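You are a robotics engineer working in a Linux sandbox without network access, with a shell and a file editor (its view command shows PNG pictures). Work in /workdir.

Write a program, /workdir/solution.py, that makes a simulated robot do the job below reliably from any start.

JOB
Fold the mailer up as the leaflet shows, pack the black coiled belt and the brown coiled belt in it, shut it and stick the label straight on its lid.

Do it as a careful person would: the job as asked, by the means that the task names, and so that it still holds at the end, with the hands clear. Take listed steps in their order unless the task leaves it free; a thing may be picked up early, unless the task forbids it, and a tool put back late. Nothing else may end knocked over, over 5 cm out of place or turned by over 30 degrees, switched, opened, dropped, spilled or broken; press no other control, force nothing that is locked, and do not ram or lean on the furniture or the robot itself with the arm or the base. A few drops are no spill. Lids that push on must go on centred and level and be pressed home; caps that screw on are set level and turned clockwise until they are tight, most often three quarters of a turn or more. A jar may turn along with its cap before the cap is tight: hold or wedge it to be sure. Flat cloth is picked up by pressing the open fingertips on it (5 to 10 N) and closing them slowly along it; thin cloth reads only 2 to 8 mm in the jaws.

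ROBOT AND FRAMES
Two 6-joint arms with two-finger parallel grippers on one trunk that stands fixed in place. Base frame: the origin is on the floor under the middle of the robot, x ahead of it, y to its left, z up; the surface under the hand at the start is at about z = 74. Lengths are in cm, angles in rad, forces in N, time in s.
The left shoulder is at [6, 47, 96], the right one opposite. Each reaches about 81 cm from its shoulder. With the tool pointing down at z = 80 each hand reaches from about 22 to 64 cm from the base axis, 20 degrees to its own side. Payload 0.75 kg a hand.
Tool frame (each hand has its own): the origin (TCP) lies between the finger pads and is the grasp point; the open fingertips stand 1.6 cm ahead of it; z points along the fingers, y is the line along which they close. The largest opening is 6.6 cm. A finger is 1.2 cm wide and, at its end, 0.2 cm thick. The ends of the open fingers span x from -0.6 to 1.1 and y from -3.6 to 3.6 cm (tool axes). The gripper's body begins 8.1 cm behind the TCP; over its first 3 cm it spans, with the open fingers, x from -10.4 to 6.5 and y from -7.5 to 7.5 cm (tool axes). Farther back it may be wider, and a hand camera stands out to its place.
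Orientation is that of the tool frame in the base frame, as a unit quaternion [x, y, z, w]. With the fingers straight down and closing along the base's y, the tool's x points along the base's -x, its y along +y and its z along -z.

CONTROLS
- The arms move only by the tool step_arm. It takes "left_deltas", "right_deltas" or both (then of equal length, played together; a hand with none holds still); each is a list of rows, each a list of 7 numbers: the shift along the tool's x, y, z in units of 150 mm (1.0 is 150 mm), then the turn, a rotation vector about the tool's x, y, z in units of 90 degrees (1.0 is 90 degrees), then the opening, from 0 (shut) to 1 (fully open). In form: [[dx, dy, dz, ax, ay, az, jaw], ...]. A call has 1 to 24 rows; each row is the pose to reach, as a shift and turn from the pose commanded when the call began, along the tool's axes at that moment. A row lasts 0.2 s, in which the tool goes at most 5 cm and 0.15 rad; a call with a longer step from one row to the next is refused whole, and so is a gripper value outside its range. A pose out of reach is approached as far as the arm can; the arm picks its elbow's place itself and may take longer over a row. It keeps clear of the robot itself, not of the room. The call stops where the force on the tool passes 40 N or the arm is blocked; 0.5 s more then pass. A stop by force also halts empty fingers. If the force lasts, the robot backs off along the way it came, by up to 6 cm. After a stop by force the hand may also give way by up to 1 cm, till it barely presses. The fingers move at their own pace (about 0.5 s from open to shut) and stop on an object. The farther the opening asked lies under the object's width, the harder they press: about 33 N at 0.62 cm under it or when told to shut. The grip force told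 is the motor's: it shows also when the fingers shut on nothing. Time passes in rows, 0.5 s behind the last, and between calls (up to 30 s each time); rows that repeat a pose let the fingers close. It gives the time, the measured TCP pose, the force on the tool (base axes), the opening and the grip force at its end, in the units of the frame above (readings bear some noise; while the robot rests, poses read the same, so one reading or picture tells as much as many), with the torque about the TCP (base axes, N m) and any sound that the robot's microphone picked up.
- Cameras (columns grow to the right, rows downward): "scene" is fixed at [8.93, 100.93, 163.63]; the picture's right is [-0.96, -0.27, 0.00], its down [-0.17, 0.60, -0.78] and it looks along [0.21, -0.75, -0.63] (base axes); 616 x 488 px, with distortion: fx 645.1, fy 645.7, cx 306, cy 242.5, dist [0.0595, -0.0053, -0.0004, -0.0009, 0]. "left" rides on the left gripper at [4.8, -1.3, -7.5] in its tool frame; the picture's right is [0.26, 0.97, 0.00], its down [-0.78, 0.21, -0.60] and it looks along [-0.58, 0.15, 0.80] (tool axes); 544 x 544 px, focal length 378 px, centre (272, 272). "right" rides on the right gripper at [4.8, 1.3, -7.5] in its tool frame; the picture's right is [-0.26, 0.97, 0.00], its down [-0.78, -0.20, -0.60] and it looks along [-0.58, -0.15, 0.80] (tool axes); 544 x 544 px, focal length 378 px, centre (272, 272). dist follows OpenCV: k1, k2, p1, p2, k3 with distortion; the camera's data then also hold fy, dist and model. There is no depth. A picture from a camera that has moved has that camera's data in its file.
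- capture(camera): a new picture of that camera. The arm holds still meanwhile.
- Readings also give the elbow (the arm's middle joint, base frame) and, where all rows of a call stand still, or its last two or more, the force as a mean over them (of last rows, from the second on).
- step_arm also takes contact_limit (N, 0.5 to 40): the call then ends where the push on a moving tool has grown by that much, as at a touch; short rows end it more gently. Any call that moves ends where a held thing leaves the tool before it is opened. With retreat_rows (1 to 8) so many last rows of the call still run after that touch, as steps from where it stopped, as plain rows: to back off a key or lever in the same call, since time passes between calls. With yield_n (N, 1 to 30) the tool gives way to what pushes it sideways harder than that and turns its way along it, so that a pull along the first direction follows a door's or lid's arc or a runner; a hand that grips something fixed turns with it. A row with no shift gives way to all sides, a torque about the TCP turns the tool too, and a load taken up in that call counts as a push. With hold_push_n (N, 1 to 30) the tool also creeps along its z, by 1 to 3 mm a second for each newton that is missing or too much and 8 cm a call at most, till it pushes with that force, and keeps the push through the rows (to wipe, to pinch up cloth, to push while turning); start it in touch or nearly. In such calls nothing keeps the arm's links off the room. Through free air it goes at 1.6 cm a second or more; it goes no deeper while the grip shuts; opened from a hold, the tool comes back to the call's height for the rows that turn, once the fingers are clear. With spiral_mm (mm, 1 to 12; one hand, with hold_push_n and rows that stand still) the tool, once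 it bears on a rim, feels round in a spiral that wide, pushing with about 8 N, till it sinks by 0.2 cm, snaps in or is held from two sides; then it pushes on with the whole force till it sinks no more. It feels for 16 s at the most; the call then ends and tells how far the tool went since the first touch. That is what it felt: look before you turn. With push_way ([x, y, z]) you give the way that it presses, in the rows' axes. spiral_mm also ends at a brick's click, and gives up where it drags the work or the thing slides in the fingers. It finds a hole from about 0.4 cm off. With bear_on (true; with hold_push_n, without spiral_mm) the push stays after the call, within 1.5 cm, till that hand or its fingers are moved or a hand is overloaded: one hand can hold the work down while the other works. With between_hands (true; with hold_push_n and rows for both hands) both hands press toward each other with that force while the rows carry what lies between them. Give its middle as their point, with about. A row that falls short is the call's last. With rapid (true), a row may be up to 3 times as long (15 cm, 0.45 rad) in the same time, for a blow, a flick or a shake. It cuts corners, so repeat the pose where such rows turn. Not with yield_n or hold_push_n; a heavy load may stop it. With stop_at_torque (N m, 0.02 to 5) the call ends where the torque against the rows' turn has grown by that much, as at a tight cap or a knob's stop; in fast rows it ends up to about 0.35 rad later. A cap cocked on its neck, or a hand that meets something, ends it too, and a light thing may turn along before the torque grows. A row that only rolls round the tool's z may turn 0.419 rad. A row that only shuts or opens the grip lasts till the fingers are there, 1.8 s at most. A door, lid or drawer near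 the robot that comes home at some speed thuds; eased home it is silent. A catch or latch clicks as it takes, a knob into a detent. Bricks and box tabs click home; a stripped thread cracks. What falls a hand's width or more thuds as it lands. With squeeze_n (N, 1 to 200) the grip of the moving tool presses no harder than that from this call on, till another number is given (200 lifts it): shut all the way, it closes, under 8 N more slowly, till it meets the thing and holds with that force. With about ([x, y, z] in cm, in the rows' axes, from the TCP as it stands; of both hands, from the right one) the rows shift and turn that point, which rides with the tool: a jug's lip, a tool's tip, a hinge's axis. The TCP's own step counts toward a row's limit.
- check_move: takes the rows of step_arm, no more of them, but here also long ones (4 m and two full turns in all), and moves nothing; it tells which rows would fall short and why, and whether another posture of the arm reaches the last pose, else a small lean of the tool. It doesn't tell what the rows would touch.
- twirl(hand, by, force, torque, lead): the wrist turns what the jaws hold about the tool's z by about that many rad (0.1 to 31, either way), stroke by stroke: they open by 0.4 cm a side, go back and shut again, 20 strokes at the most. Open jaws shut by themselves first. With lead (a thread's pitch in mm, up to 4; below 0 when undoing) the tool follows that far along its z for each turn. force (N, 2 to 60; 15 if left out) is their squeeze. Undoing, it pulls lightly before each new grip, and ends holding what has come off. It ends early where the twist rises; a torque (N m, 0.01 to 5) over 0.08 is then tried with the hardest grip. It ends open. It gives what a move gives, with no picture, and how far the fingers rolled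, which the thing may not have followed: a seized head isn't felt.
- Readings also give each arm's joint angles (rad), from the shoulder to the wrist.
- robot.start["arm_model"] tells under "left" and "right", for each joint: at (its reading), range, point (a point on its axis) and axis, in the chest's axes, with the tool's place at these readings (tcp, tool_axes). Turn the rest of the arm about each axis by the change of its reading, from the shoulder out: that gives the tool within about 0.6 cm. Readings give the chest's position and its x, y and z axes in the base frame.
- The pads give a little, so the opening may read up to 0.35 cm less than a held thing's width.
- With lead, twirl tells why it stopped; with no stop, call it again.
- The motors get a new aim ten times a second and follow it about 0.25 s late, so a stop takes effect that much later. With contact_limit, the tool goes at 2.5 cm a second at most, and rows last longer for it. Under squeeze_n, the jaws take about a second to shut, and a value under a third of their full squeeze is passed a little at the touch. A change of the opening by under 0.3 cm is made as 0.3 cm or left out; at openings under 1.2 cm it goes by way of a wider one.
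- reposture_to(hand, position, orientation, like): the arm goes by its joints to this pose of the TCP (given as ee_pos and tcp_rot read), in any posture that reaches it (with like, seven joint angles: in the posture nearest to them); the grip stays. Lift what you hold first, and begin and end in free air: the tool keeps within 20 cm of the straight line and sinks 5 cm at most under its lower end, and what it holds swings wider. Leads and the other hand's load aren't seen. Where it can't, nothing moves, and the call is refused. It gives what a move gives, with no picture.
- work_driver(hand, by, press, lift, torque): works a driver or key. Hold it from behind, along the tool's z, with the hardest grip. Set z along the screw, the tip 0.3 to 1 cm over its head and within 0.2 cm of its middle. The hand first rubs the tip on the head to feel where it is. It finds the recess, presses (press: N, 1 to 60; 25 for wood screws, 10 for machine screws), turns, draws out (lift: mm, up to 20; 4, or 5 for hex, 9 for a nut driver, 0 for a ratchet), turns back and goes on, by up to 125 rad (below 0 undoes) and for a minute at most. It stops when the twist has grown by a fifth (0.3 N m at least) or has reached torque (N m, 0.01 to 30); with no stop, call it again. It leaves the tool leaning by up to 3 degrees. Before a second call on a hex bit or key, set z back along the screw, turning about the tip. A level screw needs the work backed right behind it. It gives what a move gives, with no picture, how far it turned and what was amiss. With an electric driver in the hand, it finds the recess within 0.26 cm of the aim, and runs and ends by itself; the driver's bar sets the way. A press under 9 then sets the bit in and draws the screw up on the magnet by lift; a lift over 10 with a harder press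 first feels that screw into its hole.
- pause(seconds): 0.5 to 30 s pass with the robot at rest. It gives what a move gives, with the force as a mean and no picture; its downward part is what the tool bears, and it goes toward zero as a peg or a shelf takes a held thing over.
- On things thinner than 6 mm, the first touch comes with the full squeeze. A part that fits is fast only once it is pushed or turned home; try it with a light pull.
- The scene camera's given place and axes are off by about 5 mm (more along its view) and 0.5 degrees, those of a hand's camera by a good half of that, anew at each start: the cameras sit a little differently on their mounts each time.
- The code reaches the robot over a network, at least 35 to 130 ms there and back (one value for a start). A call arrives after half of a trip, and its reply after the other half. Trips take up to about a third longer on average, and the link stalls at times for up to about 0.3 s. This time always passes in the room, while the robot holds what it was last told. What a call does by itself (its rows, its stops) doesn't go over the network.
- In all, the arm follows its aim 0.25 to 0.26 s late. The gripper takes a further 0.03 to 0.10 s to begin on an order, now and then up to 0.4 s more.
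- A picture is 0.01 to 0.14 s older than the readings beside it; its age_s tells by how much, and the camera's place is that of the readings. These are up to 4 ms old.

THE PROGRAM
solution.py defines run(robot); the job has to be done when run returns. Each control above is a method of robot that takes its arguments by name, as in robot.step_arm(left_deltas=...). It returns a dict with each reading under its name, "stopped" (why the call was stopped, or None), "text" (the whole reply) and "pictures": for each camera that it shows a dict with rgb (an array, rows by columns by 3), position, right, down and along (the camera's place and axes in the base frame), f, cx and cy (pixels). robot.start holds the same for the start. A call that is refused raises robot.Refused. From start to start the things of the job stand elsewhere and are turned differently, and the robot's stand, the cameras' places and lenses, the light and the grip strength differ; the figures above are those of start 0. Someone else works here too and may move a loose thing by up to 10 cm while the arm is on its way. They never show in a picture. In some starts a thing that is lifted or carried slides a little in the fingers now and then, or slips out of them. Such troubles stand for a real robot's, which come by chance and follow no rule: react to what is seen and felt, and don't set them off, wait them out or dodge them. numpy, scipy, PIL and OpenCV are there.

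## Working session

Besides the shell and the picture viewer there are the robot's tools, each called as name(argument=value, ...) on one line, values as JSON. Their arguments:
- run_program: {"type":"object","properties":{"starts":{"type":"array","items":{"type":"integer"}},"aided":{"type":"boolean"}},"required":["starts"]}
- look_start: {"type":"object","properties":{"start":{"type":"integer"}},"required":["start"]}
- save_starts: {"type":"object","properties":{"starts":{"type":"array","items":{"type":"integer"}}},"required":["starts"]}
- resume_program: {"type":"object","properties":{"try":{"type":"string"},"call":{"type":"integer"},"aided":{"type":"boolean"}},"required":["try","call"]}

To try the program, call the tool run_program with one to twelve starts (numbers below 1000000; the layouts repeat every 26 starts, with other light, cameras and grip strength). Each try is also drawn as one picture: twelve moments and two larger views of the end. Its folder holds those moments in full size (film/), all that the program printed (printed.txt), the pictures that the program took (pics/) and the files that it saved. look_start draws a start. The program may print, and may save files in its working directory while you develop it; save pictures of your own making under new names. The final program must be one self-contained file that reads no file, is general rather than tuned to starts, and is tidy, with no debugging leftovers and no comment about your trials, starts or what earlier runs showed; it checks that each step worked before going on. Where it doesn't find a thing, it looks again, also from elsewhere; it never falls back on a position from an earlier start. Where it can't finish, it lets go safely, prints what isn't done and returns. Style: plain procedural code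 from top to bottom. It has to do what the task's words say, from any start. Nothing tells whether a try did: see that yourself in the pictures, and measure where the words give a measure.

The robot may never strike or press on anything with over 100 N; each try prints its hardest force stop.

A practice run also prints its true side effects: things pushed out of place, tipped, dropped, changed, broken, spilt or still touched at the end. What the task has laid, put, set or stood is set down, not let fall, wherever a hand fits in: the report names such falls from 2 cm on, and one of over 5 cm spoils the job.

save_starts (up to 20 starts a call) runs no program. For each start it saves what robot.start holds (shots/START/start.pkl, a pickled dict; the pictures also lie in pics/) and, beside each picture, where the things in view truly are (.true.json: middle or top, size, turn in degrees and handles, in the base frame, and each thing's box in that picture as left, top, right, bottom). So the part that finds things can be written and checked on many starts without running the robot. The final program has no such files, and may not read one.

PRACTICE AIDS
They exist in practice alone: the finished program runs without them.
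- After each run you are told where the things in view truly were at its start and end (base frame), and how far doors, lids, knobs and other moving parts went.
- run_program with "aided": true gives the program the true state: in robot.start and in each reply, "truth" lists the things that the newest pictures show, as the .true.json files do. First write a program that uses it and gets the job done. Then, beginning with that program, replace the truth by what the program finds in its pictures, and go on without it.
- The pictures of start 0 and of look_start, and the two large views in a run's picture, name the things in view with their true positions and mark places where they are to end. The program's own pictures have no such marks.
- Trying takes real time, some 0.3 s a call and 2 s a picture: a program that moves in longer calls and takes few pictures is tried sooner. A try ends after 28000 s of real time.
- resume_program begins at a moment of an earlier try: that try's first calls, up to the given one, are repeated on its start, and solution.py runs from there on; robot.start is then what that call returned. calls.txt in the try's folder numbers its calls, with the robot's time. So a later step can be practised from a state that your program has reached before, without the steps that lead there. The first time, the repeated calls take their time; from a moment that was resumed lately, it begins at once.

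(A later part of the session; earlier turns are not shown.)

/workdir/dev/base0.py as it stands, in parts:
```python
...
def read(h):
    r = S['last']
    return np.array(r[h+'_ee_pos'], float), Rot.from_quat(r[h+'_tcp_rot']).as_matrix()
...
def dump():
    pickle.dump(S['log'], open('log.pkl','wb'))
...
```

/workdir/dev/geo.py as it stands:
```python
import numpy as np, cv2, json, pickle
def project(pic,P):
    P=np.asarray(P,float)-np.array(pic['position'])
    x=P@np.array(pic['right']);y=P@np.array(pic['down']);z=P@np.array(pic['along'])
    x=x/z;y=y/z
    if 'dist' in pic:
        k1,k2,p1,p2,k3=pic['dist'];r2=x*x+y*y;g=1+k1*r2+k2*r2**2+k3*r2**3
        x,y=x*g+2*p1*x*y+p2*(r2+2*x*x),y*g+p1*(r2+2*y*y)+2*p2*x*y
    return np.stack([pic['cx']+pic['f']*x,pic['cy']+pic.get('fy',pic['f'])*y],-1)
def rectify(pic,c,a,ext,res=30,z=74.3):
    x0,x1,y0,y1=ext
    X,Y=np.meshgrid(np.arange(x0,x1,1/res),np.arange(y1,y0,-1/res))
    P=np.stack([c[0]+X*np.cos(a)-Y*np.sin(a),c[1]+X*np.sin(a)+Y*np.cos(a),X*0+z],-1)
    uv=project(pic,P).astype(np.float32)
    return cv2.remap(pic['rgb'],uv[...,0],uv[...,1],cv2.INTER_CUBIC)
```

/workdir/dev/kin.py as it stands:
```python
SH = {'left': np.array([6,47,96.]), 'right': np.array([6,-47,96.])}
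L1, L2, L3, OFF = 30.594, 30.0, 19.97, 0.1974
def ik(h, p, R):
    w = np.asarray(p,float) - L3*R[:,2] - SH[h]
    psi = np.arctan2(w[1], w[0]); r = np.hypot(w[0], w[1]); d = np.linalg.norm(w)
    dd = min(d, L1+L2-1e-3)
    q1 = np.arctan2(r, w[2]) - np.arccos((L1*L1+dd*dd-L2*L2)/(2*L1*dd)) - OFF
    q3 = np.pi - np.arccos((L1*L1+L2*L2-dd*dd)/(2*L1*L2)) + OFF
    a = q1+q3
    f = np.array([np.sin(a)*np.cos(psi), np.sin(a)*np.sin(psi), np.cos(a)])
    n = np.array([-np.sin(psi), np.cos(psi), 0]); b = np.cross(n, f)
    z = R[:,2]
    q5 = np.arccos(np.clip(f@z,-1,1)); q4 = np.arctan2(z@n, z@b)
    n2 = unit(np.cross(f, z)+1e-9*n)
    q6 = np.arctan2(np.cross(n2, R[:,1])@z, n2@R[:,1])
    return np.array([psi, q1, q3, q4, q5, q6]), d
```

```bash
cd /workdir; cat > dev/fit0.py <<'EOF'
import sys;sys.path.insert(0,'/workdir/dev')
exec(open('/workdir/dev/base0.py').read()); exec(open('/workdir/dev/kin.py').read())
from geo import *
from scipy.optimize import least_squares
from scipy.ndimage import map_coordinates
TH=0.28
HALF=[(-9.97,0),(-10.1,0.52),(-10.5,0.92),(-11.0,1.05),(-11.0,8.48),(-10.85,8.5),(-10.65,10.7),(-9.25,13.05),(-5.9,13.05),(-5.5,12.7),(-5.25,12.7),(-5.25,14.73),(-4.85,14.73),(-4.55,20.8),(-0.9,20.8),(-0.8,21.15),(0.8,21.15),(0.9,20.8),(4.55,20.8),(4.85,14.73),(5.25,14.73),(5.25,12.7),(5.5,12.7),(5.9,13.05),(9.25,13.05),(10.65,10.7),(10.95,8.5),(11.2,7.7),(11.6,9.2),(13,10.9),(15.4,12.55),(18.4,12.55),(20.05,7.75),(20.95,7.75),(20.95,7.2),(24.3,7.2),(25.5,6.7),(26.1,5.5),(26.1,0)]
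def outline(half=None):
    H=np.array(half or HALF); return np.vstack([H,(H*[1,-1])[::-1][1:-1]])
def samples(poly,step=0.35,minlen=0.9):
    P=[];N=[]
    for a,b in zip(poly,np.roll(poly,-1,0)):
        l=np.linalg.norm(b-a)
        if l<minlen: continue
        n=max(1,int((l-0.3)/step)); d=(b-a)/l
        for t in (np.arange(n)+.5)/n: P.append(a+d*(0.15+t*(l-0.3))); N.append([-d[1],d[0]])
    P=np.array(P);N=np.array(N)
    return np.c_[P,np.full(len(P),TH)],np.c_[N,np.zeros(len(P))]
def proj(Rc,c,P,f=378.):
    Q=(P-c)@Rc; z=np.maximum(Q[:,2],1e-3)
    return 272+f*Q[:,:2]/z[:,None]-0.5
def cardness(rgb):
    im=cv2.GaussianBlur(rgb.astype(np.float32),(0,0),0.8)
    return im[...,0]-im[...,2], im.mean(2)
def fit(rgb,Rc,c,P,N):
    C,G=cardness(rgb)
    ratio=C/(G+20); mask=(ratio>0.17).astype(np.float32)
    tab=((ratio<0.12)&(G>60)).astype(np.float32)
    best=None
    for rx in np.arange(-8,8.1,1):
      for ry in np.arange(-8,8.1,1):
        R2=Rc@Rot.from_rotvec([rx,ry,0],degrees=True).as_matrix()
        a=proj(R2,c,P-0.6*N);b=proj(R2,c,P+0.6*N)
        s=(map_coordinates(mask,a.T[::-1],order=0)*map_coordinates(tab,b.T[::-1],order=0)).sum()
        if best is None or s>best[0]: best=(s,R2)
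    Rc=best[1]
    for rng in [30,22,15,10,6,4,3]:
        u=proj(Rc,c,P); t=proj(Rc,c,P+0.05*np.c_[-N[:,1],N[:,0],N[:,2]])-u; t/=np.linalg.norm(t,axis=1)[:,None]
        n=np.c_[t[:,1],-t[:,0]]; n*=np.sign(((proj(Rc,c,P+0.05*N)-u)*n).sum(1))[:,None]
        s=np.arange(-rng-3,rng+3.1,0.5)
        xy=u[:,None]+s[None,:,None]*n[:,None]
        prof=map_coordinates(C,[xy[...,1],xy[...,0]],order=1,mode='nearest')
        g=prof[:,:-6]-prof[:,6:]; sm=s[3:-3]
        k=(g*(1-0.3*(sm/rng)**2)).argmax(1); i=np.arange(len(k)); k=np.clip(k,1,g.shape[1]-2)
        off=sm[k]+0.25*np.clip((g[i,k-1]-g[i,k+1])/np.minimum(g[i,k-1]-2*g[i,k]+g[i,k+1],-1e-6),-1,1)
        e=u+off[:,None]*n; o=e+9*n
        ok=(g[i,k]>10)&(e.min(1)>4)&(e.max(1)<540)&(map_coordinates(G,o.T[::-1],order=1,mode='nearest')>0.4*np.median(G))&((P-c)@Rc[:,2]>3)
        def res(v):
            R2=Rc@Rot.from_rotvec(v[:3]).as_matrix()
            return np.r_[((proj(R2,c+v[3:],P[ok])-e[ok])*n[ok]).sum(1), v[3:]*0.5*rng/6]
        r=least_squares(res,np.zeros(6),loss='cauchy',f_scale=rng/5)
        Rc=Rc@Rot.from_rotvec(r.x[:3]).as_matrix(); c=c+r.x[3:]
    d=r.fun[:-3]
    return Rc,c,ok,e,n,d
def campose(pic): return np.column_stack([pic['right'],pic['down'],pic['along']]),np.array(pic['position'])
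def truthframe(T):
    T={t['name']:t for t in T}; m=T['mailer']; c=np.array(m['centre'][:2]); a=np.radians(m['yaw']+90)
    return np.array([*c,74.]),Rot.from_euler('z',a).as_matrix()
if __name__=='__main__':
    P,N=samples(outline())
    out={}
    for run in ['010_start20','010_start6','010_start23']:
        L=pickle.load(open(f'/workdir/runs/{run}/log.pkl','rb')); O,M=truthframe(L[-1]['truth']); out[run]=[]
        for rec in L[:-1]:
            h=rec['tag']; pic=rec['pictures'][h]; Rc,c=campose(pic); Rc=Rot.from_matrix(Rc).as_matrix()
            R2,c2,ok,e,n,d=fit(pic['rgb'],M.T@Rc,M.T@(c-O),P,N)
            Rt,ct=M@R2,M@c2+O; dR=Rt@Rc.T; p=np.array(rec['prev'][h+'_ee_pos'])
            pt=ct+dR@(p-c)
            print(run,h,ok.sum(),(abs(d)<1.5).sum(),'rms %.2f'%np.median(abs(d)),'rot',np.degrees(Rot.from_matrix(dR).as_rotvec()),'tcp',pt-p) if run=='010_start20' else 0
            out[run].append(dict(h=h,R2=R2,c2=c2,Rt=Rt,ct=ct,Rc=Rc,c=c,ok=ok,e=e,n=n,d=d,prev=rec['prev'],rgb=pic['rgb'],O=O,M=M))
    pickle.dump(out,open('/workdir/tmp/fits.pkl','wb'))
EOF
python3 dev/fit0.py
```

```text
010_start20 left 153 153 rms 0.27 rot [-3.64  2.07  3.96] tcp [-0.33 -0.27  0.67]
010_start20 left 152 147 rms 0.30 rot [-3.06  1.96  3.28] tcp [-0.33 -0.09  0.64]
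010_start20 left 248 242 rms 0.37 rot [-2.07  1.71  3.58] tcp [-0.42 -0.32  0.75]
010_start20 left 92 89 rms 0.26 rot [-3.54  1.71  4.12] tcp [-0.38 -0.27  0.38]
010_start20 left 170 170 rms 0.21 rot [-3.59  2.27  3.65] tcp [-0.06 -0.06  0.84]
010_start20 left 169 163 rms 0.24 rot [-1.93  1.99  3.38] tcp [-0.23 -0.07  0.93]
010_start20 left 121 118 rms 0.19 rot [-2.74  1.25  3.54] tcp [-0.73 -0.22  0.25]
010_start20 left 139 128 rms 0.38 rot [-2.04  2.38  4.42] tcp [ 0.53 -0.01  0.98]
010_start20 left 149 143 rms 0.25 rot [-3.39  1.71  4.08] tcp [-0.39 -0.19  0.67]
010_start20 left 64 61 rms 0.18 rot [-2.23  0.89  3.47] tcp [-0.42 -0.21  0.04]
010_start20 left 204 196 rms 0.29 rot [-3.28  0.87  2.81] tcp [-0.76  0.18 -0.07]
010_start20 left 135 131 rms 0.18 rot [-2.81  1.96  3.84] tcp [-0.37 -0.1   0.64]
010_start20 left 165 161 rms 0.16 rot [-2.31  1.38  4.69] tcp [-0.48 -0.38  0.47]
010_start20 left 219 200 rms 0.25 rot [-3.3   2.45  3.47] tcp [-0.14  0.17  0.88]
010_start20 left 149 146 rms 0.25 rot [-2.73  1.73  3.39] tcp [-0.51 -0.16  0.58]
010_start20 left 129 125 rms 0.23 rot [-2.34  2.06  3.89] tcp [-0.27 -0.05  0.84]
010_start20 left 226 223 rms 0.29 rot [-2.49  1.06  3.41] tcp [-0.66 -0.29  0.23]
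010_start20 left 92 82 rms 0.24 rot [-2.72  1.31  4.31] tcp [-0.08 -0.44  0.5 ]
010_start20 left 171 168 rms 0.23 rot [-2.85  2.35  3.59] tcp [-0.39  0.    0.69]
010_start20 left 103 102 rms 0.23 rot [-2.08  2.6   3.15] tcp [0.07 0.02 0.72]
010_start20 left 48 46 rms 0.14 rot [-1.62  3.26  4.06] tcp [ 0.37 -0.33  0.68]
010_start20 left 115 111 rms 0.37 rot [-2.91  1.73  3.95] tcp [-0.47 -0.41  0.45]
010_start20 right 148 145 rms 0.23 rot [-0.53 -1.15  1.38] tcp [-0.27  0.48 -0.2 ]
010_start20 right 154 136 rms 0.29 rot [-0.74 -0.59  1.08] tcp [-0.09  0.58 -0.15]
010_start20 right 118 117 rms 0.21 rot [-0.13 -0.93  1.16] tcp [-0.11  0.72 -0.13]
010_start20 right 116 113 rms 0.24 rot [ 0.55 -0.6   0.98] tcp [0.06 0.47 0.15]
010_start20 right 178 169 rms 0.26 rot [-0.73 -1.18  1.07] tcp [-0.27  0.47 -0.32]
010_start20 right 154 146 rms 0.21 rot [-0.75 -1.09  1.34] tcp [-0.32  0.64 -0.1 ]
010_start20 right 90 90 rms 0.22 rot [ 0.56 -0.45  0.79] tcp [0.22 0.63 0.18]
010_start20 right 168 162 rms 0.23 rot [-0.39 -1.04  1.27] tcp [-0.28  0.38 -0.07]
010_start20 right 147 144 rms 0.23 rot [-0.05 -1.26  1.09] tcp [-0.18  0.45 -0.32]
010_start20 right 123 118 rms 0.26 rot [-0.47 -1.09  1.45] tcp [-0.31  0.47 -0.04]
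010_start20 right 128 126 rms 0.21 rot [-0.64 -0.97  1.6 ] tcp [-0.27  0.45 -0.11]
010_start20 right 145 142 rms 0.29 rot [-0.26 -1.15  1.34] tcp [-0.29  0.59 -0.14]
010_start20 right 78 73 rms 0.30 rot [ 0.61 -0.26  0.8 ] tcp [-0.1   0.42 -0.1 ]
010_start20 right 158 152 rms 0.29 rot [-0.28 -1.17  1.41] tcp [-0.2   0.39 -0.37]
010_start20 right 106 105 rms 0.16 rot [ 0.63 -0.63  0.71] tcp [ 0.11  0.36 -0.11]
010_start20 right 110 109 rms 0.20 rot [-0.15 -1.05  1.69] tcp [-0.27  0.53 -0.05]
010_start20 right 124 123 rms 0.22 rot [-0.81 -0.76  1.7 ] tcp [-0.23  0.3   0.01]
010_start20 right 114 113 rms 0.21 rot [ 0.7  -0.11  0.41] tcp [0.34 0.55 0.3 ]
010_start20 right 112 105 rms 0.17 rot [-1.06 -1.33  0.93] tcp [-0.53  0.35 -0.15]
010_start20 right 87 85 rms 0.19 rot [-1.18 -0.86  1.31] tcp [-0.23  0.49 -0.  ]
010_start20 right 155 154 rms 0.26 rot [-0.16 -0.9   1.26] tcp [-0.2   0.24 -0.06]
010_start20 right 148 143 rms 0.22 rot [-0.8  -1.22  1.03] tcp [-0.31  0.52 -0.25]
```

```bash
cd /workdir; cat > dev/fit1.py <<'EOF'
exec(open('/workdir/dev/fit0.py').read().split("if __name__")[0])
from PIL import Image
F=pickle.load(open('/workdir/tmp/fits.pkl','rb'))
res=40
X,Y=np.meshgrid(np.arange(-12,27,1/res),np.arange(22,-2,-1/res))
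acc=np.zeros(X.shape+(3,));wsum=np.zeros(X.shape)
for run in F:
  for f in F[run]:
    if (abs(f['d'])<1.5).sum()<110: continue
    for sg in (1,-1):
        P=np.stack([X,sg*Y,X*0+TH],-1).reshape(-1,3)
        uv=proj(f['R2'],f['c2'],P).reshape(X.shape+(2,)).astype(np.float32)
        im=cv2.remap(f['rgb'],uv[...,0],uv[...,1],cv2.INTER_LINEAR).astype(float)
        m=(f['rgb'].mean(2)>75).astype(np.uint8); m=cv2.morphologyEx(m,cv2.MORPH_CLOSE,np.ones((15,15))); m=cv2.erode(m,np.ones((9,9)))
        m=cv2.remap(m,uv[...,0],uv[...,1],cv2.INTER_NEAREST)
        d=np.linalg.norm(P-f['c2'],axis=1).reshape(X.shape); w=m*(20/d)**6*((P-f['c2'])@f['R2'][:,2]>1).reshape(X.shape)
        acc+=im*w[...,None];wsum+=w
o=np.clip(acc/(wsum[...,None]+1e-9),0,255); o=np.ascontiguousarray(np.clip((o-60)*1.6,0,255).astype(np.uint8))
for x in range(-12,27):
    for y in range(-2,23): cv2.circle(o,(int((x+12)*res),int((22-y)*res)),2 if (x%5==0 and y%5==0) else 1,(0,0,255),-1)
for x,y in HALF: cv2.circle(o,(int((x+12)*res),int((22-y)*res)),2,(255,0,0),-1)
Image.fromarray(o).save('/workdir/tmp/s.png')
EOF
python3 dev/fit1.py
```

```text
(no output)
```

View /workdir/tmp/s.png

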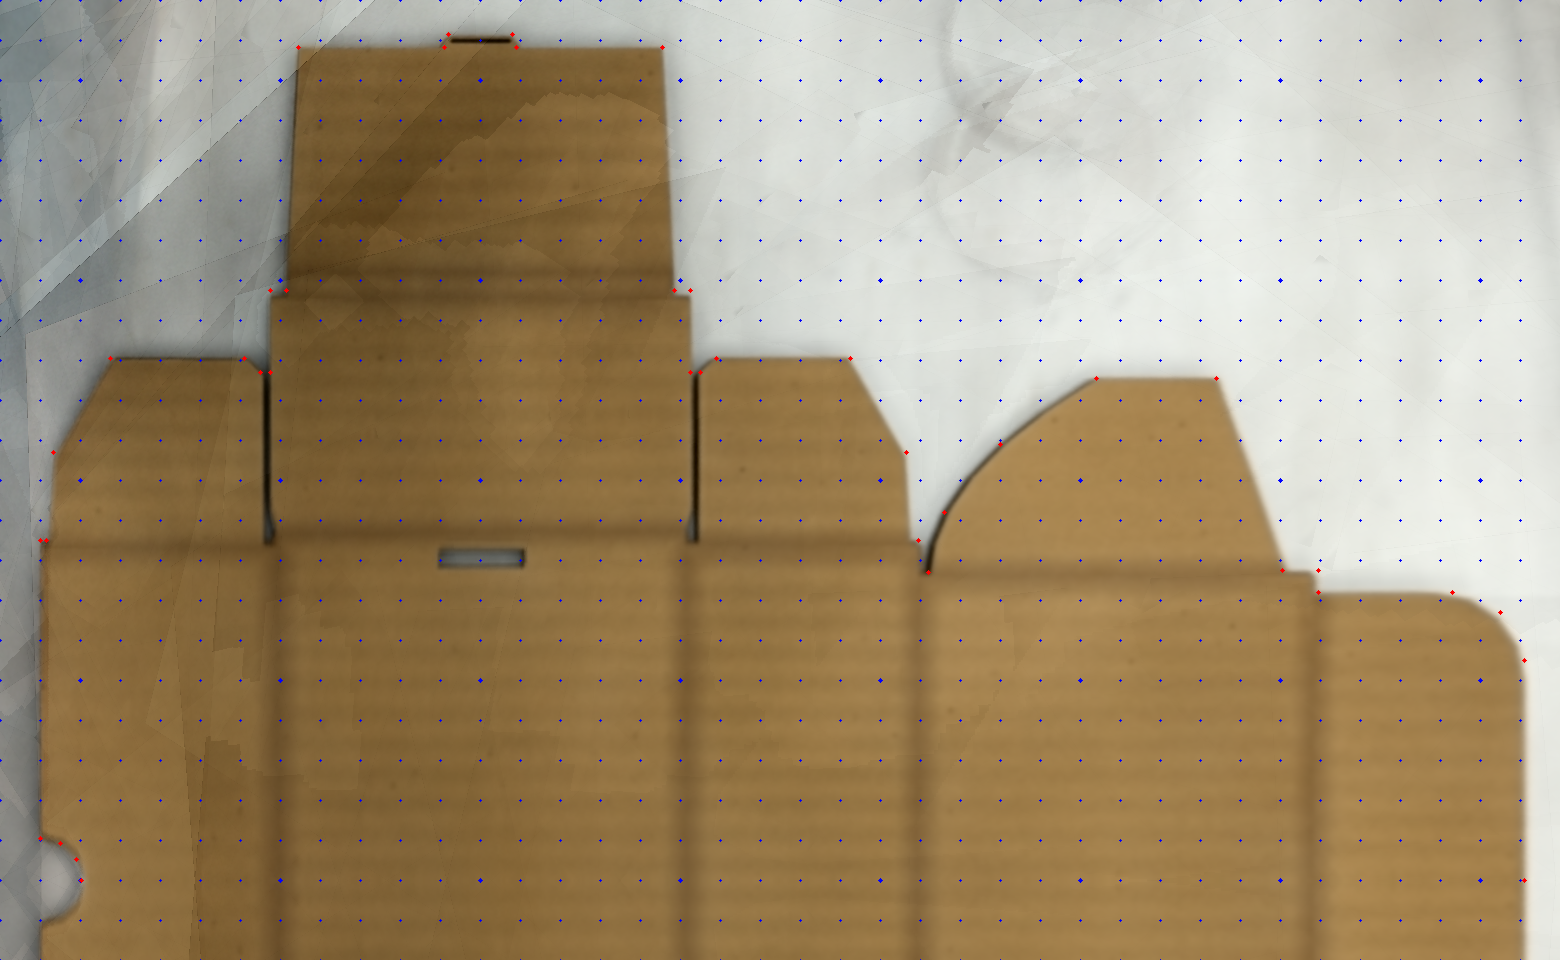

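```bash
cd /workdir; cat >> dev/kin.py <<'EOF'
def rot(axis, a):
    c, s = np.cos(a), np.sin(a)
    return np.array({0: [[1,0,0],[0,c,-s],[0,s,c]], 1: [[c,0,s],[0,1,0],[-s,0,c]], 2: [[c,-s,0],[s,c,0],[0,0,1]]}[axis])
def fk(h, q):
    A = rot(2,q[0])@rot(1,q[1]+OFF); B = rot(2,q[0])@rot(1,q[1]+q[2])
    R = B@rot(2,q[3])@rot(1,q[4])@rot(2,q[5])
    return SH[h] + L1*A[:,2] + L2*B[:,2] + L3*R[:,2], R
EOF
cat > dev/fit2.py <<'EOF'
exec(open('/workdir/dev/fit0.py').read().split("if __name__")[0])
F=pickle.load(open('/workdir/tmp/fits.pkl','rb'))
P,N=samples(outline())
for run in F:
  for h in ('left','right'):
    D=[f for f in F[run] if f['h']==h and (abs(f['d'])<1.5).sum()>80]
    for f in D:
        p=np.array(f['prev'][h+'_ee_pos']);R=Rot.from_quat(f['prev'][h+'_tcp_rot']).as_matrix()
        f['q']=ik(h,p,R)[0]; f['m']=(R.T@(f['c']-p),R.T@f['Rc']); assert np.allclose(fk(h,f['q'])[0],p,atol=0.01) and np.allclose(fk(h,f['q'])[1],R,atol=0.01)
    def pred(v,f):
        q=f['q']; p,R=fk(h,q)
        e=np.zeros(6); a=q[1]+q[2]
        e[1]=v[12]*(np.sin(q[1]+OFF)-0.7); e[2]=v[13]*(np.sin(a)-0.9); e[4]=v[14]*np.sqrt(1-R[2,2]**2)*0
        p,R=fk(h,q+v[:6]+e)
        Rb=Rot.from_rotvec(v[18:21]).as_matrix()
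        p=SH[h]+Rb@(p-SH[h])+v[15:18]; R=Rb@R
        return R@Rot.from_rotvec(v[9:12]).as_matrix()@f['m'][1], p+R@(f['m'][0]+v[6:9])
    for name,sig in [('joints+cam',np.r_[[.05]*6,[.3]*3,[.006]*3,[1e-5]*3,[.05,.05,1e-3],[1e-5,1e-5,1e-5]]),('+sag',np.r_[[.05]*6,[.3]*3,[.006]*3,[.03]*3,[.05,.05,1e-3],[1e-5,1e-5,1e-5]]),('+base',np.r_[[.05]*6,[.3]*3,[.006]*3,[.03]*3,[2]*3,[.03]*3])]:
        def res(v):
            o=[]
            for f in D:
                Rc,c=pred(v,f); t=f['Rt'][:,2]*20
                o+= [*((c+Rc[:,2]*20-f['ct']-t)/0.1), *(Rot.from_matrix(Rc@f['Rt'].T).as_rotvec()/0.005)]
            return np.r_[o,v/sig]
        r=least_squares(res,np.zeros(21),x_scale=sig,loss='soft_l1'); e=r.fun[:-21].reshape(-1,6)
        print(run,h,name,'pos rms',e[:,:3].std(0)*0.1,'rot',np.degrees(e[:,3:].std(0)*0.005),'dq',np.degrees(r.x[:6]),'cam',r.x[6:9],np.degrees(r.x[9:12]),'sag',np.degrees(r.x[12:14]),'base',r.x[15:18],np.degrees(r.x[18:]))
EOF
python3 dev/fit2.py | sed 's/  */ /g'
```

```text
010_start20 left joints+cam pos rms [0.11 0.13 0.08] rot [0.44 0.39 0.23] dq [ 0.83 -0.54 0.47 -2.91 -0.93 -2.12] cam [ 0.17 0.03 -0.21] [ 0.37 0.21 -0.03] sag [0. 0.] base [-0.27 0.06 -0. ] [-0. 0. 0.]
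010_start20 left +sag pos rms [0.11 0.13 0.08] rot [0.43 0.4 0.25] dq [ 0.76 -0.84 0.86 -2.93 -1.08 -2.16] cam [ 0.15 0.01 -0.16] [ 0.35 0.22 -0.03] sag [0.44 0.36] base [-0.15 0.04 -0. ] [-0. 0. 0.]
010_start20 left +base pos rms [0.08 0.07 0.08] rot [0.47 0.36 0.19] dq [ 0.78 0.41 -0.21 -2.46 -0.55 -2.12] cam [ 0.14 -0.07 -0.46] [ 0.17 0.19 -0.02] sag [0.17 0.71] base [-0.66 0.03 -0.56] [-1.04 -0.21 0.27]
010_start20 right joints+cam pos rms [0.07 0.12 0.13] rot [0.34 0.28 0.26] dq [ 0.65 0.19 -0.21 -1.07 -0.5 -0.28] cam [-0.03 0.22 0.01] [ 0.04 0.39 -0.02] sag [-0. 0.] base [ 0.01 0.03 -0. ] [0. 0. 0.]
010_start20 right +sag pos rms [0.08 0.11 0.12] rot [0.35 0.29 0.26] dq [ 0.67 0.27 -0.29 -1.09 -0.49 -0.26] cam [-0.02 0.21 -0.02] [ 0.03 0.37 -0.02] sag [-0.39 0.5 ] base [ 0.01 0.02 -0. ] [0. 0. 0.]
010_start20 right +base pos rms [0.05 0.11 0.11] rot [0.37 0.26 0.26] dq [ 0.47 -0.73 0.63 -1.22 -0.45 -0.25] cam [-0.02 0.21 -0.18] [ 0.09 0.36 -0.02] sag [0.1 1. ] base [ 0.17 0.35 -0.58] [0.13 0.14 0.17]
010_start6 left joints+cam pos rms [0.05 0.1 0.09] rot [0.39 0.36 0.16] dq [-0.46 0.67 -0.73 1.07 0.33 -0.98] cam [-0.03 -0.19 0. ] [-0.07 0.13 0. ] sag [0. 0.] base [-0.05 0.01 -0. ] [-0. 0. -0.]
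010_start6 left +sag pos rms [0.05 0.09 0.09] rot [0.39 0.36 0.16] dq [-0.47 0.64 -0.69 1.08 0.29 -1. ] cam [-0.04 -0.19 -0. ] [-0.06 0.14 0. ] sag [-0.06 0.62] base [-0.05 0.01 -0. ] [-0. 0. -0.]
010_start6 left +base pos rms [0.05 0.07 0.09] rot [0.38 0.33 0.15] dq [-0.12 1.88 -1.33 1.19 0.45 -0.75] cam [-0.09 -0.22 -0.11] [-0.21 0.25 0.01] sag [-0.21 0.33] base [-0.47 -0.02 -0.16] [-0.79 -0.47 -0.04]
010_start6 right joints+cam pos rms [0.06 0.1 0.13] rot [0.36 0.29 0.17] dq [-0.03 0.14 -0.15 0.17 0.98 2.96] cam [ 0.27 0.14 -0.05] [-0.1 0.12 0.03] sag [-0. -0.] base [0.35 0.02 0. ] [ 0. 0. -0.]
010_start6 right +sag pos rms [0.06 0.1 0.13] rot [0.36 0.29 0.17] dq [-0.08 0.21 -0.26 0.18 1.04 2.91] cam [ 0.27 0.14 -0.05] [-0.1 0.11 0.02] sag [-0.1 -0.22] base [0.3 0.02 0. ] [ 0. 0. -0.]
010_start6 right +base pos rms [0.04 0.09 0.12] rot [0.38 0.24 0.17] dq [ 0.2 -0.45 0.52 0.03 0.89 3.27] cam [ 0.33 0.17 -0.08] [-0.01 0.04 0.02] sag [0.21 0.47] base [ 0.76 0.04 -0.19] [0.16 0.21 0.07]
010_start23 left joints+cam pos rms [0.1 0.1 0.09] rot [0.49 0.49 0.23] dq [ 0.07 0.19 -0.14 0.03 0.5 -2.4 ] cam [ 0.22 0. -0.48] [ 0.11 0.17 -0.03] sag [0. 0.] base [-0.04 0.01 -0. ] [ 0. -0. 0.]
010_start23 left +sag pos rms [0.1 0.09 0.1 ] rot [0.49 0.5 0.23] dq [ 0.04 0.16 -0.09 0.06 0.44 -2.42] cam [ 0.21 0. -0.5 ] [ 0.14 0.19 -0.03] sag [-0.1 0.73] base [-0.03 0. -0. ] [-0. 0. 0.]
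010_start23 left +base pos rms [0.09 0.08 0.1 ] rot [0.49 0.49 0.23] dq [ 0.19 0.12 -0.34 0.18 0.7 -2.3 ] cam [ 0.18 -0.01 -0.61] [ 0.07 0.2 -0.03] sag [-0.02 0.71] base [-0.26 -0.11 -0.28] [-0.1 0.07 0.07]
010_start23 right joints+cam pos rms [0.09 0.09 0.11] rot [0.33 0.26 0.19] dq [ 0.44 0.38 -0.21 -1.11 -0.27 2. ] cam [-0.05 0.01 0.38] [ 0.16 -0.14 0.02] sag [0. 0.] base [-0.02 0.02 0. ] [-0. -0. 0.]
010_start23 right +sag pos rms [0.09 0.09 0.11] rot [0.33 0.26 0.18] dq [ 0.46 0.34 -0.16 -1.12 -0.32 2.02] cam [-0.06 0. 0.37] [ 0.16 -0.13 0.02] sag [0.03 0.39] base [-0.02 0.02 0. ] [-0. -0. 0.]
010_start23 right +base pos rms [0.07 0.08 0.11] rot [0.31 0.3 0.17] dq [ 0.14 1.66 -0.32 -1.11 -0.29 1.75] cam [-0.05 -0.04 0.23] [ 0.07 -0.12 0.03] sag [-0.04 0.38] base [-0.28 0.19 -0.02] [ 0.88 -0.67 0.05]
```

```bash
cd /workdir; cat > dev/fit3.py <<'EOF'
exec(open('/workdir/dev/fit0.py').read().split("if __name__")[0])
F=pickle.load(open('/workdir/tmp/fits.pkl','rb'))
P,N=samples(outline())
def torques(q):
    A = rot(2,q[0])@rot(1,q[1]+OFF); B = rot(2,q[0])@rot(1,q[1]+q[2]); C=B@rot(2,q[3]); R=C@rot(1,q[4])@rot(2,q[5])
    com=R@np.array([-0.8,0,9.0]); g=np.array([0,0,-1.])
    t=np.cross(com,g)
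    return np.array([t@B[:,2],t@C[:,1],t@R[:,2]*10])/9
for run in F:
  for h in ('left','right'):
    D=[f for f in F[run] if f['h']==h and (abs(f['d'])<1.5).sum()>80]
    for f in D:
        p=np.array(f['prev'][h+'_ee_pos']);R=Rot.from_quat(f['prev'][h+'_tcp_rot']).as_matrix()
        f['q']=ik(h,p,R)[0]; f['m']=(R.T@(f['c']-p),R.T@f['Rc']); f['tq']=torques(f['q'])
        g=abs(f['d'])<1.5; f['P']=P[f['ok']][g]@f['M'].T+f['O']; f['E']=f['e'][f['ok']][g]; f['Nn']=f['n'][f['ok']][g]
    def pred(v,f):
        q=f['q']
        e=np.zeros(6); a=q[1]+q[2]
        e[1]=v[12]*(np.sin(q[1]+OFF)-0.7); e[2]=v[13]*(np.sin(a)-0.9)
        e[3:]=v[18:21]*np.tanh(f['tq']*20)+v[21:24]*f['tq']
        p,R=fk(h,q+v[:6]+e)
        p=p+v[15:18]
        return R@Rot.from_rotvec(v[9:12]).as_matrix()@f['m'][1], p+R@(f['m'][0]+v[6:9])
    for name,b,c in [('none',1e-6,1e-6),('backlash',.02,1e-6),('both',.02,.02)]:
        sig=np.r_[[.03]*6,[.3]*3,[.006]*3,[.01]*2,1e-6,[.2,.2,.1],[b]*3,[c]*3]
        def res(v):
            o=[]
            for f in D:
                Rc,c=pred(v,f); o.append(((proj(Rc,c,f['P'])-f['E'])*f['Nn']).sum(1)/4)
            return np.r_[np.concatenate(o),v/sig]
        r=least_squares(res,np.zeros(24),x_scale=sig); e=r.fun[:-24]*4
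        E=[]
        for f in D:
            Rc,c=pred(r.x,f); k=np.array([0,-1.5,10.]); E.append(np.r_[c+Rc@k-f['ct']-f['Rt']@k,np.degrees(Rot.from_matrix(Rc@f['Rt'].T).as_rotvec())])
        print(run[4:],h,name,'px %.2f'%e.std(),np.std(E,0),'dq',np.degrees(r.x[:6]),'cam',r.x[6:9],'sag',np.degrees(r.x[12:14]),'bl',np.degrees(r.x[18:21]),'c',np.degrees(r.x[21:24]))
EOF
python3 dev/fit3.py | sed 's/  */ /g'
```

```text
start20 left none px 0.86 [0.16 0.14 0.13 0.48 0.4 0.21] dq [ 1.11 -0.17 -0.19 -2.6 -0.51 -1.92] cam [ 0.22 0.06 -0.36] sag [0.18 0.48] bl [ 0. -0. 0.] c [-0. 0. 0.]
start20 left backlash px 0.86 [0.16 0.14 0.13 0.5 0.39 0.22] dq [ 1.11 -0.12 -0.26 -2.61 -0.48 -1.91] cam [ 0.25 0.05 -0.37] sag [0.13 0.45] bl [-0.01 -0.02 0.02] c [-0. 0. 0.]
start20 left both px 0.83 [0.15 0.15 0.13 0.49 0.38 0.22] dq [ 1.12 -0.06 -0.3 -2.61 -0.52 -1.92] cam [ 0.24 0.04 -0.38] sag [0.11 0.36] bl [ 0.03 -0.07 -0. ] c [-0.21 0.27 0.06]
start20 right none px 0.78 [0.12 0.11 0.18 0.49 0.35 0.27] dq [ 0.5 0.54 -0.51 -1.26 -0.17 -0.33] cam [ 0.07 0.13 -0.27] sag [-0.16 0.67] bl [-0. 0. -0.] c [-0. 0. -0.]
start20 right backlash px 0.77 [0.12 0.11 0.18 0.48 0.37 0.26] dq [ 0.49 0.62 -0.58 -1.28 -0.2 -0.32] cam [ 0.06 0.12 -0.27] sag [-0.22 0.62] bl [-0.01 0.03 -0.06] c [-0. 0. 0.]
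start20 right both px 0.76 [0.12 0.11 0.18 0.45 0.36 0.26] dq [ 0.49 0.55 -0.51 -1.29 -0.24 -0.33] cam [ 0.04 0.13 -0.2 ] sag [-0.19 0.64] bl [ 0. 0. -0.1] c [0. 0.21 0.27]
start6 left none px 0.77 [0.1 0.12 0.14 0.4 0.37 0.17] dq [ 0.04 0.52 -0.58 1.33 0.37 -0.49] cam [-0.06 -0.1 -0.05] sag [-0.17 0.8 ] bl [ 0. -0. 0.] c [ 0. -0. 0.]
start6 left backlash px 0.77 [0.1 0.12 0.14 0.39 0.37 0.16] dq [-0. 0.51 -0.58 1.33 0.38 -0.53] cam [-0.06 -0.11 -0.02] sag [-0.16 0.77] bl [ 0.03 -0. 0.01] c [-0. 0. -0.]
start6 left both px 0.75 [0.1 0.11 0.14 0.4 0.35 0.17] dq [ 0.01 0.66 -0.71 1.32 0.36 -0.54] cam [-0.06 -0.13 -0.08] sag [-0.28 0.74] bl [ 0.06 -0.03 0.03] c [-0.31 0.05 -0.13]
start6 right none px 0.73 [0.07 0.12 0.16 0.47 0.2 0.16] dq [ 0.21 -0.03 0.25 0.1 1. 3.1 ] cam [ 0.38 0.18 -0.15] sag [0.16 0.29] bl [-0. 0. 0.] c [-0. 0. 0.]
start6 right backlash px 0.73 [0.07 0.13 0.16 0.46 0.2 0.16] dq [0.17 0.03 0.18 0.09 1. 3.08] cam [ 0.37 0.17 -0.17] sag [0.15 0.2 ] bl [-0.01 0.03 -0.02] c [-0. 0. 0.]
start6 right both px 0.72 [0.07 0.12 0.16 0.45 0.21 0.16] dq [0.14 0.05 0.13 0.07 0.99 3.05] cam [ 0.36 0.18 -0.16] sag [0.13 0.18] bl [ 0.03 -0. -0.04] c [-0.22 0.26 0.17]
start23 left none px 0.73 [0.17 0.15 0.15 0.52 0.5 0.23] dq [ 0.25 0.53 -0.69 0.15 0.81 -2.15] cam [ 0.23 0.1 -0.64] sag [-0.26 0.66] bl [-0. 0. 0.] c [-0. 0. 0.]
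start23 left backlash px 0.73 [0.17 0.14 0.15 0.49 0.51 0.23] dq [ 0.25 0.44 -0.62 0.16 0.78 -2.13] cam [ 0.18 0.11 -0.59] sag [-0.19 0.67] bl [0.02 0.04 0.03] c [-0. 0. -0.]
start23 left both px 0.72 [0.17 0.14 0.15 0.5 0.51 0.24] dq [ 0.26 0.5 -0.69 0.17 0.78 -2.13] cam [ 0.19 0.1 -0.62] sag [-0.23 0.66] bl [0.03 0.02 0.07] c [-0.11 0.06 -0.23]
start23 right none px 0.87 [0.1 0.13 0.13 0.39 0.26 0.2 ] dq [ 0.28 0.26 0.11 -1.11 -0.05 1.84] cam [ 0.02 -0.01 0.22] sag [0.1 0.37] bl [-0. 0. 0.] c [-0. 0. 0.]
start23 right backlash px 0.87 [0.1 0.13 0.14 0.39 0.26 0.2 ] dq [ 0.27 0.21 0.15 -1.11 -0.08 1.84] cam [0.01 0. 0.24] sag [0.12 0.37] bl [-0. 0.03 0.03] c [-0. 0. -0.]
start23 right both px 0.81 [0.1 0.12 0.13 0.39 0.28 0.17] dq [ 0.28 0.67 -0.28 -1.19 -0.06 1.82] cam [ 0.05 -0.03 0.02] sag [-0.06 0.46] bl [ 0.09 -0.01 0.01] c [-0.82 0.02 -0.26]
```

```bash
cd /workdir; cat > dev/fing.py <<'EOF'
exec(open('/workdir/dev/fit0.py').read().split("if __name__")[0])
from PIL import Image
F=pickle.load(open('/workdir/tmp/fits.pkl','rb'))
rows=[]
for h in ('left','right'):
    D=[f for f in F['010_start20'] if f['h']==h]
    f=D[0]; p=np.array(f['prev'][h+'_ee_pos']);R=Rot.from_quat(f['prev'][h+'_tcp_rot']).as_matrix()
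    m=np.mean([Rot.from_quat(f['prev'][h+'_tcp_rot']).as_matrix().T@(f['c']-np.array(f['prev'][h+'_ee_pos'])) for f in D],0)
    Rm=Rot.from_matrix([Rot.from_quat(f['prev'][h+'_tcp_rot']).as_matrix().T@f['Rc'] for f in D]).mean()
    print(h,m.round(3).tolist(),Rm.as_matrix().round(4).tolist(),np.round(Rm.as_rotvec(),4).tolist())
    im=np.mean([f['rgb'] for f in D],0); im=np.clip((im/255)**0.5*300,0,255).astype(np.uint8)
    s=3; o=cv2.resize(im[120:340,20:540],None,fx=s,fy=s,interpolation=cv2.INTER_CUBIC)
    for sy in (-1,1):
        for x,z in [(-0.6,1.6),(0.6,1.6),(0,1.6),(0,0),(1.1,0),(-1.1,0)]:
            u=proj(Rm.as_matrix(),m,np.array([[x,sy*3.3,z]]))[0]
            cv2.circle(o,(int((u[0]+.5-20)*s),int((u[1]+.5-120)*s)),3,(255,0,0) if z else (0,0,255),-1)
    rows.append(o)
Image.fromarray(np.vstack(rows)).save('/workdir/tmp/s.png')
EOF
python3 dev/fing.py
```

```text
left [4.803, -1.299, -7.434] [[0.2569, -0.775, -0.5774], [0.9664, 0.2056, 0.1541], [-0.0007, -0.5976, 0.8018]] [-0.5454, -0.4184, 1.2634]
right [4.868, 1.209, -7.551] [[-0.2538, -0.7755, -0.5781], [0.9672, -0.2042, -0.1508], [-0.0011, -0.5974, 0.8019]] [-0.4503, -0.5818, 1.7572]
```

View /workdir/tmp/s.png

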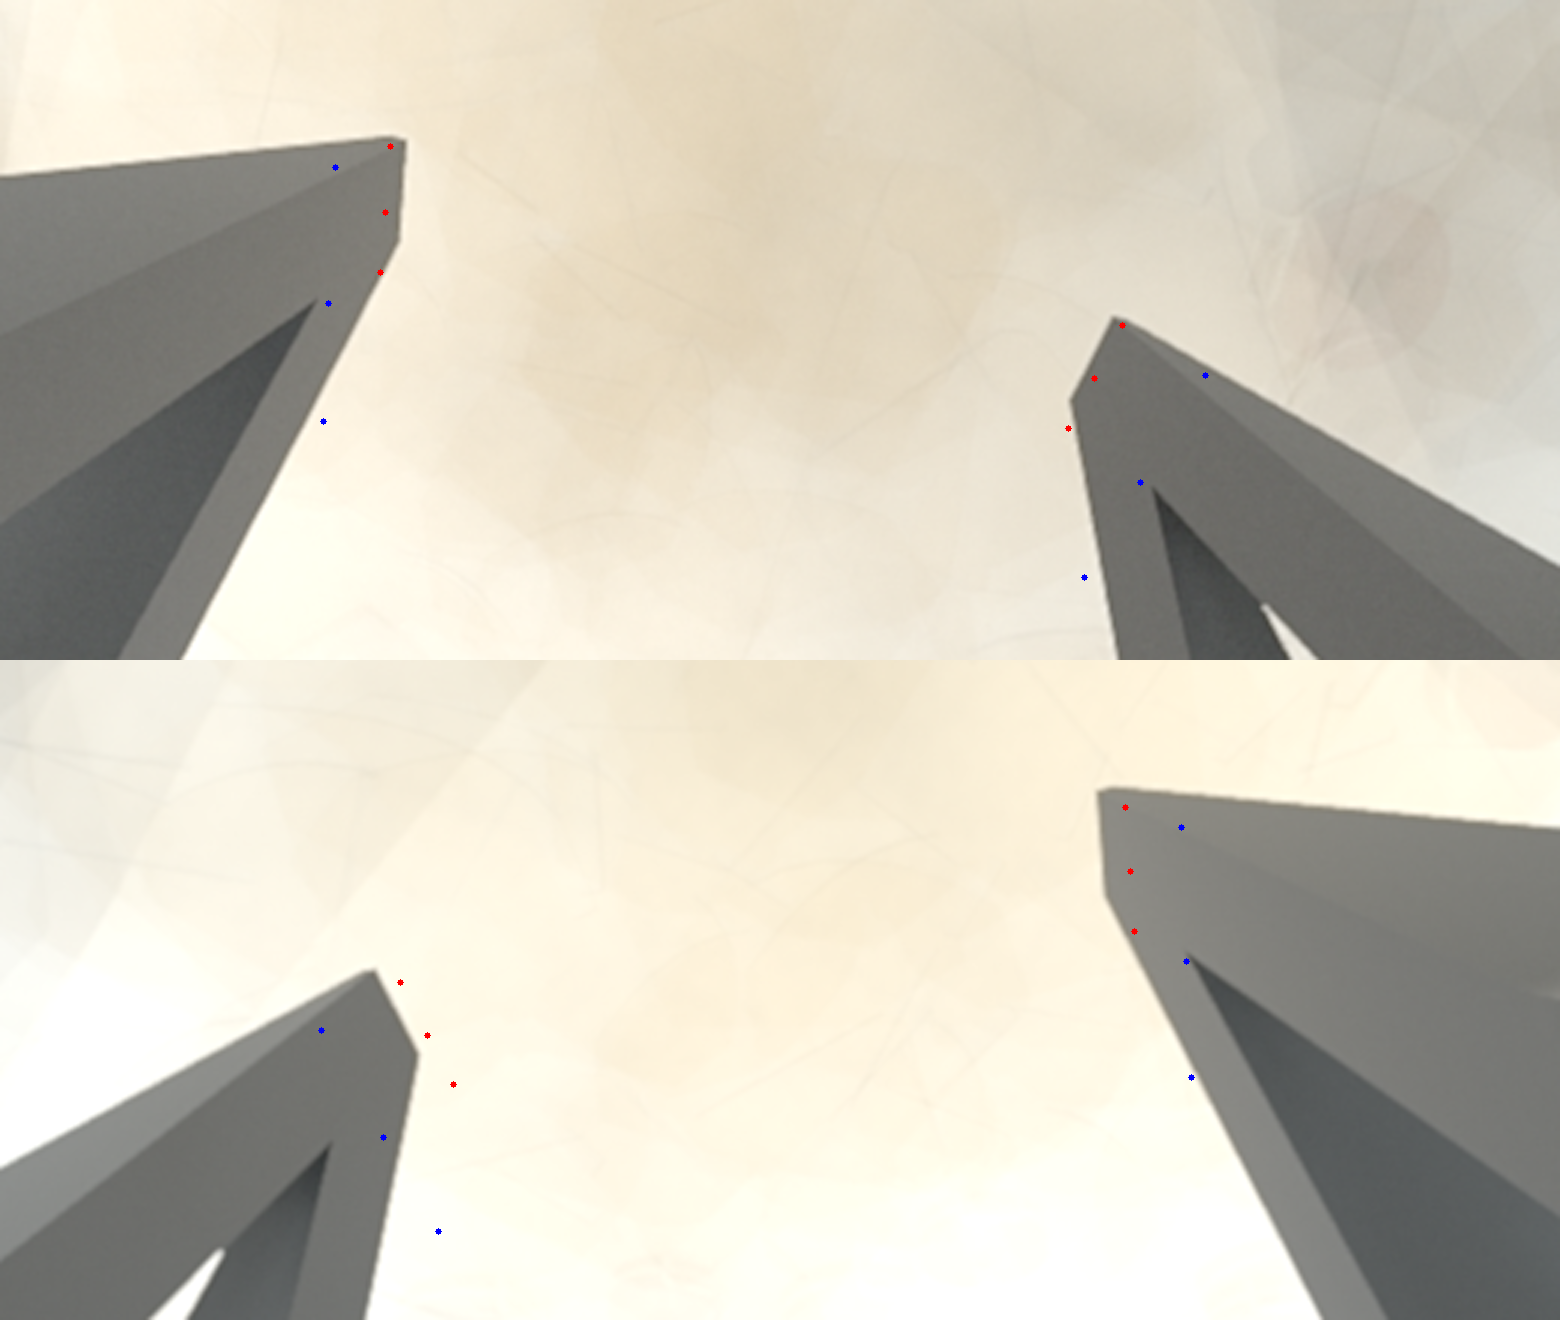

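```bash
cd /workdir; cat > dev/fing2.py <<'EOF'
exec(open('/workdir/dev/fit0.py').read().split("if __name__")[0])
T=[np.array([(100,171.5),(149,165),(154.8,166.5),(152.5,200),(128,245)]),np.array([(440,254),(393.5,225.5),(391,225.3),(376.5,253),(385,303)])]
def tips(gray):
    out=[]
    g=cv2.GaussianBlur(gray.astype(np.float32),(0,0),0.7); g=np.minimum(g,110)
    for k,poly in enumerate(T):
        P=[];N=[]
        for a,b in zip(poly[:-1],poly[1:]):
            l=np.linalg.norm(b-a)
            if l<10: continue
            d=(b-a)/l
            for t in np.linspace(3,l-3,12): P.append(a+d*t); N.append(np.array([d[1],-d[0]])*(1 if k==0 else -1))
        P=np.array(P);N=np.array(N)
        def score(S_):
            a=P[None]+S_[:,None]+1.2*N;b=P[None]+S_[:,None]-1.2*N
            d=map_coordinates(g,[a[...,1],a[...,0]],order=1)-map_coordinates(g,[b[...,1],b[...,0]],order=1)
            return d.reshape(len(S_),3,-1).mean(2)
        G=np.stack(np.meshgrid(np.arange(-40,41.),np.arange(-40,41.)),-1).reshape(-1,2)
        s=G[np.sqrt(np.maximum(score(G),0)).sum(1).argmax()]
        G=s+np.stack(np.meshgrid(np.arange(-1,1.01,.1),np.arange(-1,1.01,.1)),-1).reshape(-1,2); sc=score(G); i=sc.sum(1).argmax()
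        out.append((G[i],sc[i].min()))
    return out
A=[];Ms=[]
for s in range(26):
    d=pickle.load(open(f'/workdir/shots/{s}/start.pkl','rb'))
    for h in ('left','right'):
        pic=d['pictures'][h]; g=pic['rgb'].mean(2); 
        p=np.array(d[h+'_ee_pos']);R=Rot.from_quat(d[h+'_tcp_rot']).as_matrix(); Rc,c=campose(pic)
        m=R.T@(c-p);Rm=R.T@Rc
        if h=='right': g=g[:,::-1]; m=m*[1,-1,1]; Rm=np.diag([1,-1,1])@Rm@np.diag([-1,1,1])
        t=tips(g)
        if min(t[0][1],t[1][1])<12: continue
        pts=[T[0][2]+t[0][0],T[0][3]+t[0][0],T[1][2]+t[1][0],T[1][3]+t[1][0]]
        X=[]
        for u in pts:
            r=Rm@np.r_[(u+.5-272)/378,1]; X.append((m+r*(1.6-m[2])/r[2])[:2])
        A.append(np.r_[t[0][0],t[1][0],np.ravel(X)]); Ms.append(np.r_[m,Rot.from_matrix(Rm).as_rotvec()])
A=np.array(A);print(len(A));print(A.mean(0));print(A.std(0)); np.set_printoptions(precision=4); print(np.mean(Ms,0),np.std(Ms,0))
EOF
python3 dev/fing2.py
```

```text
39
[-1.83 -4.81  4.44 -3.14  0.8  -3.23 -0.12 -3.23  0.78  3.29 -0.15  3.29]
[5.23 7.17 6.74 5.4  0.2  0.15 0.23 0.15 0.19 0.2  0.21 0.21]
[ 4.8194 -1.2796 -7.483  -0.5436 -0.4184  1.264 ] [0.0587 0.0489 0.0463 0.0012 0.0011 0.0009]
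```

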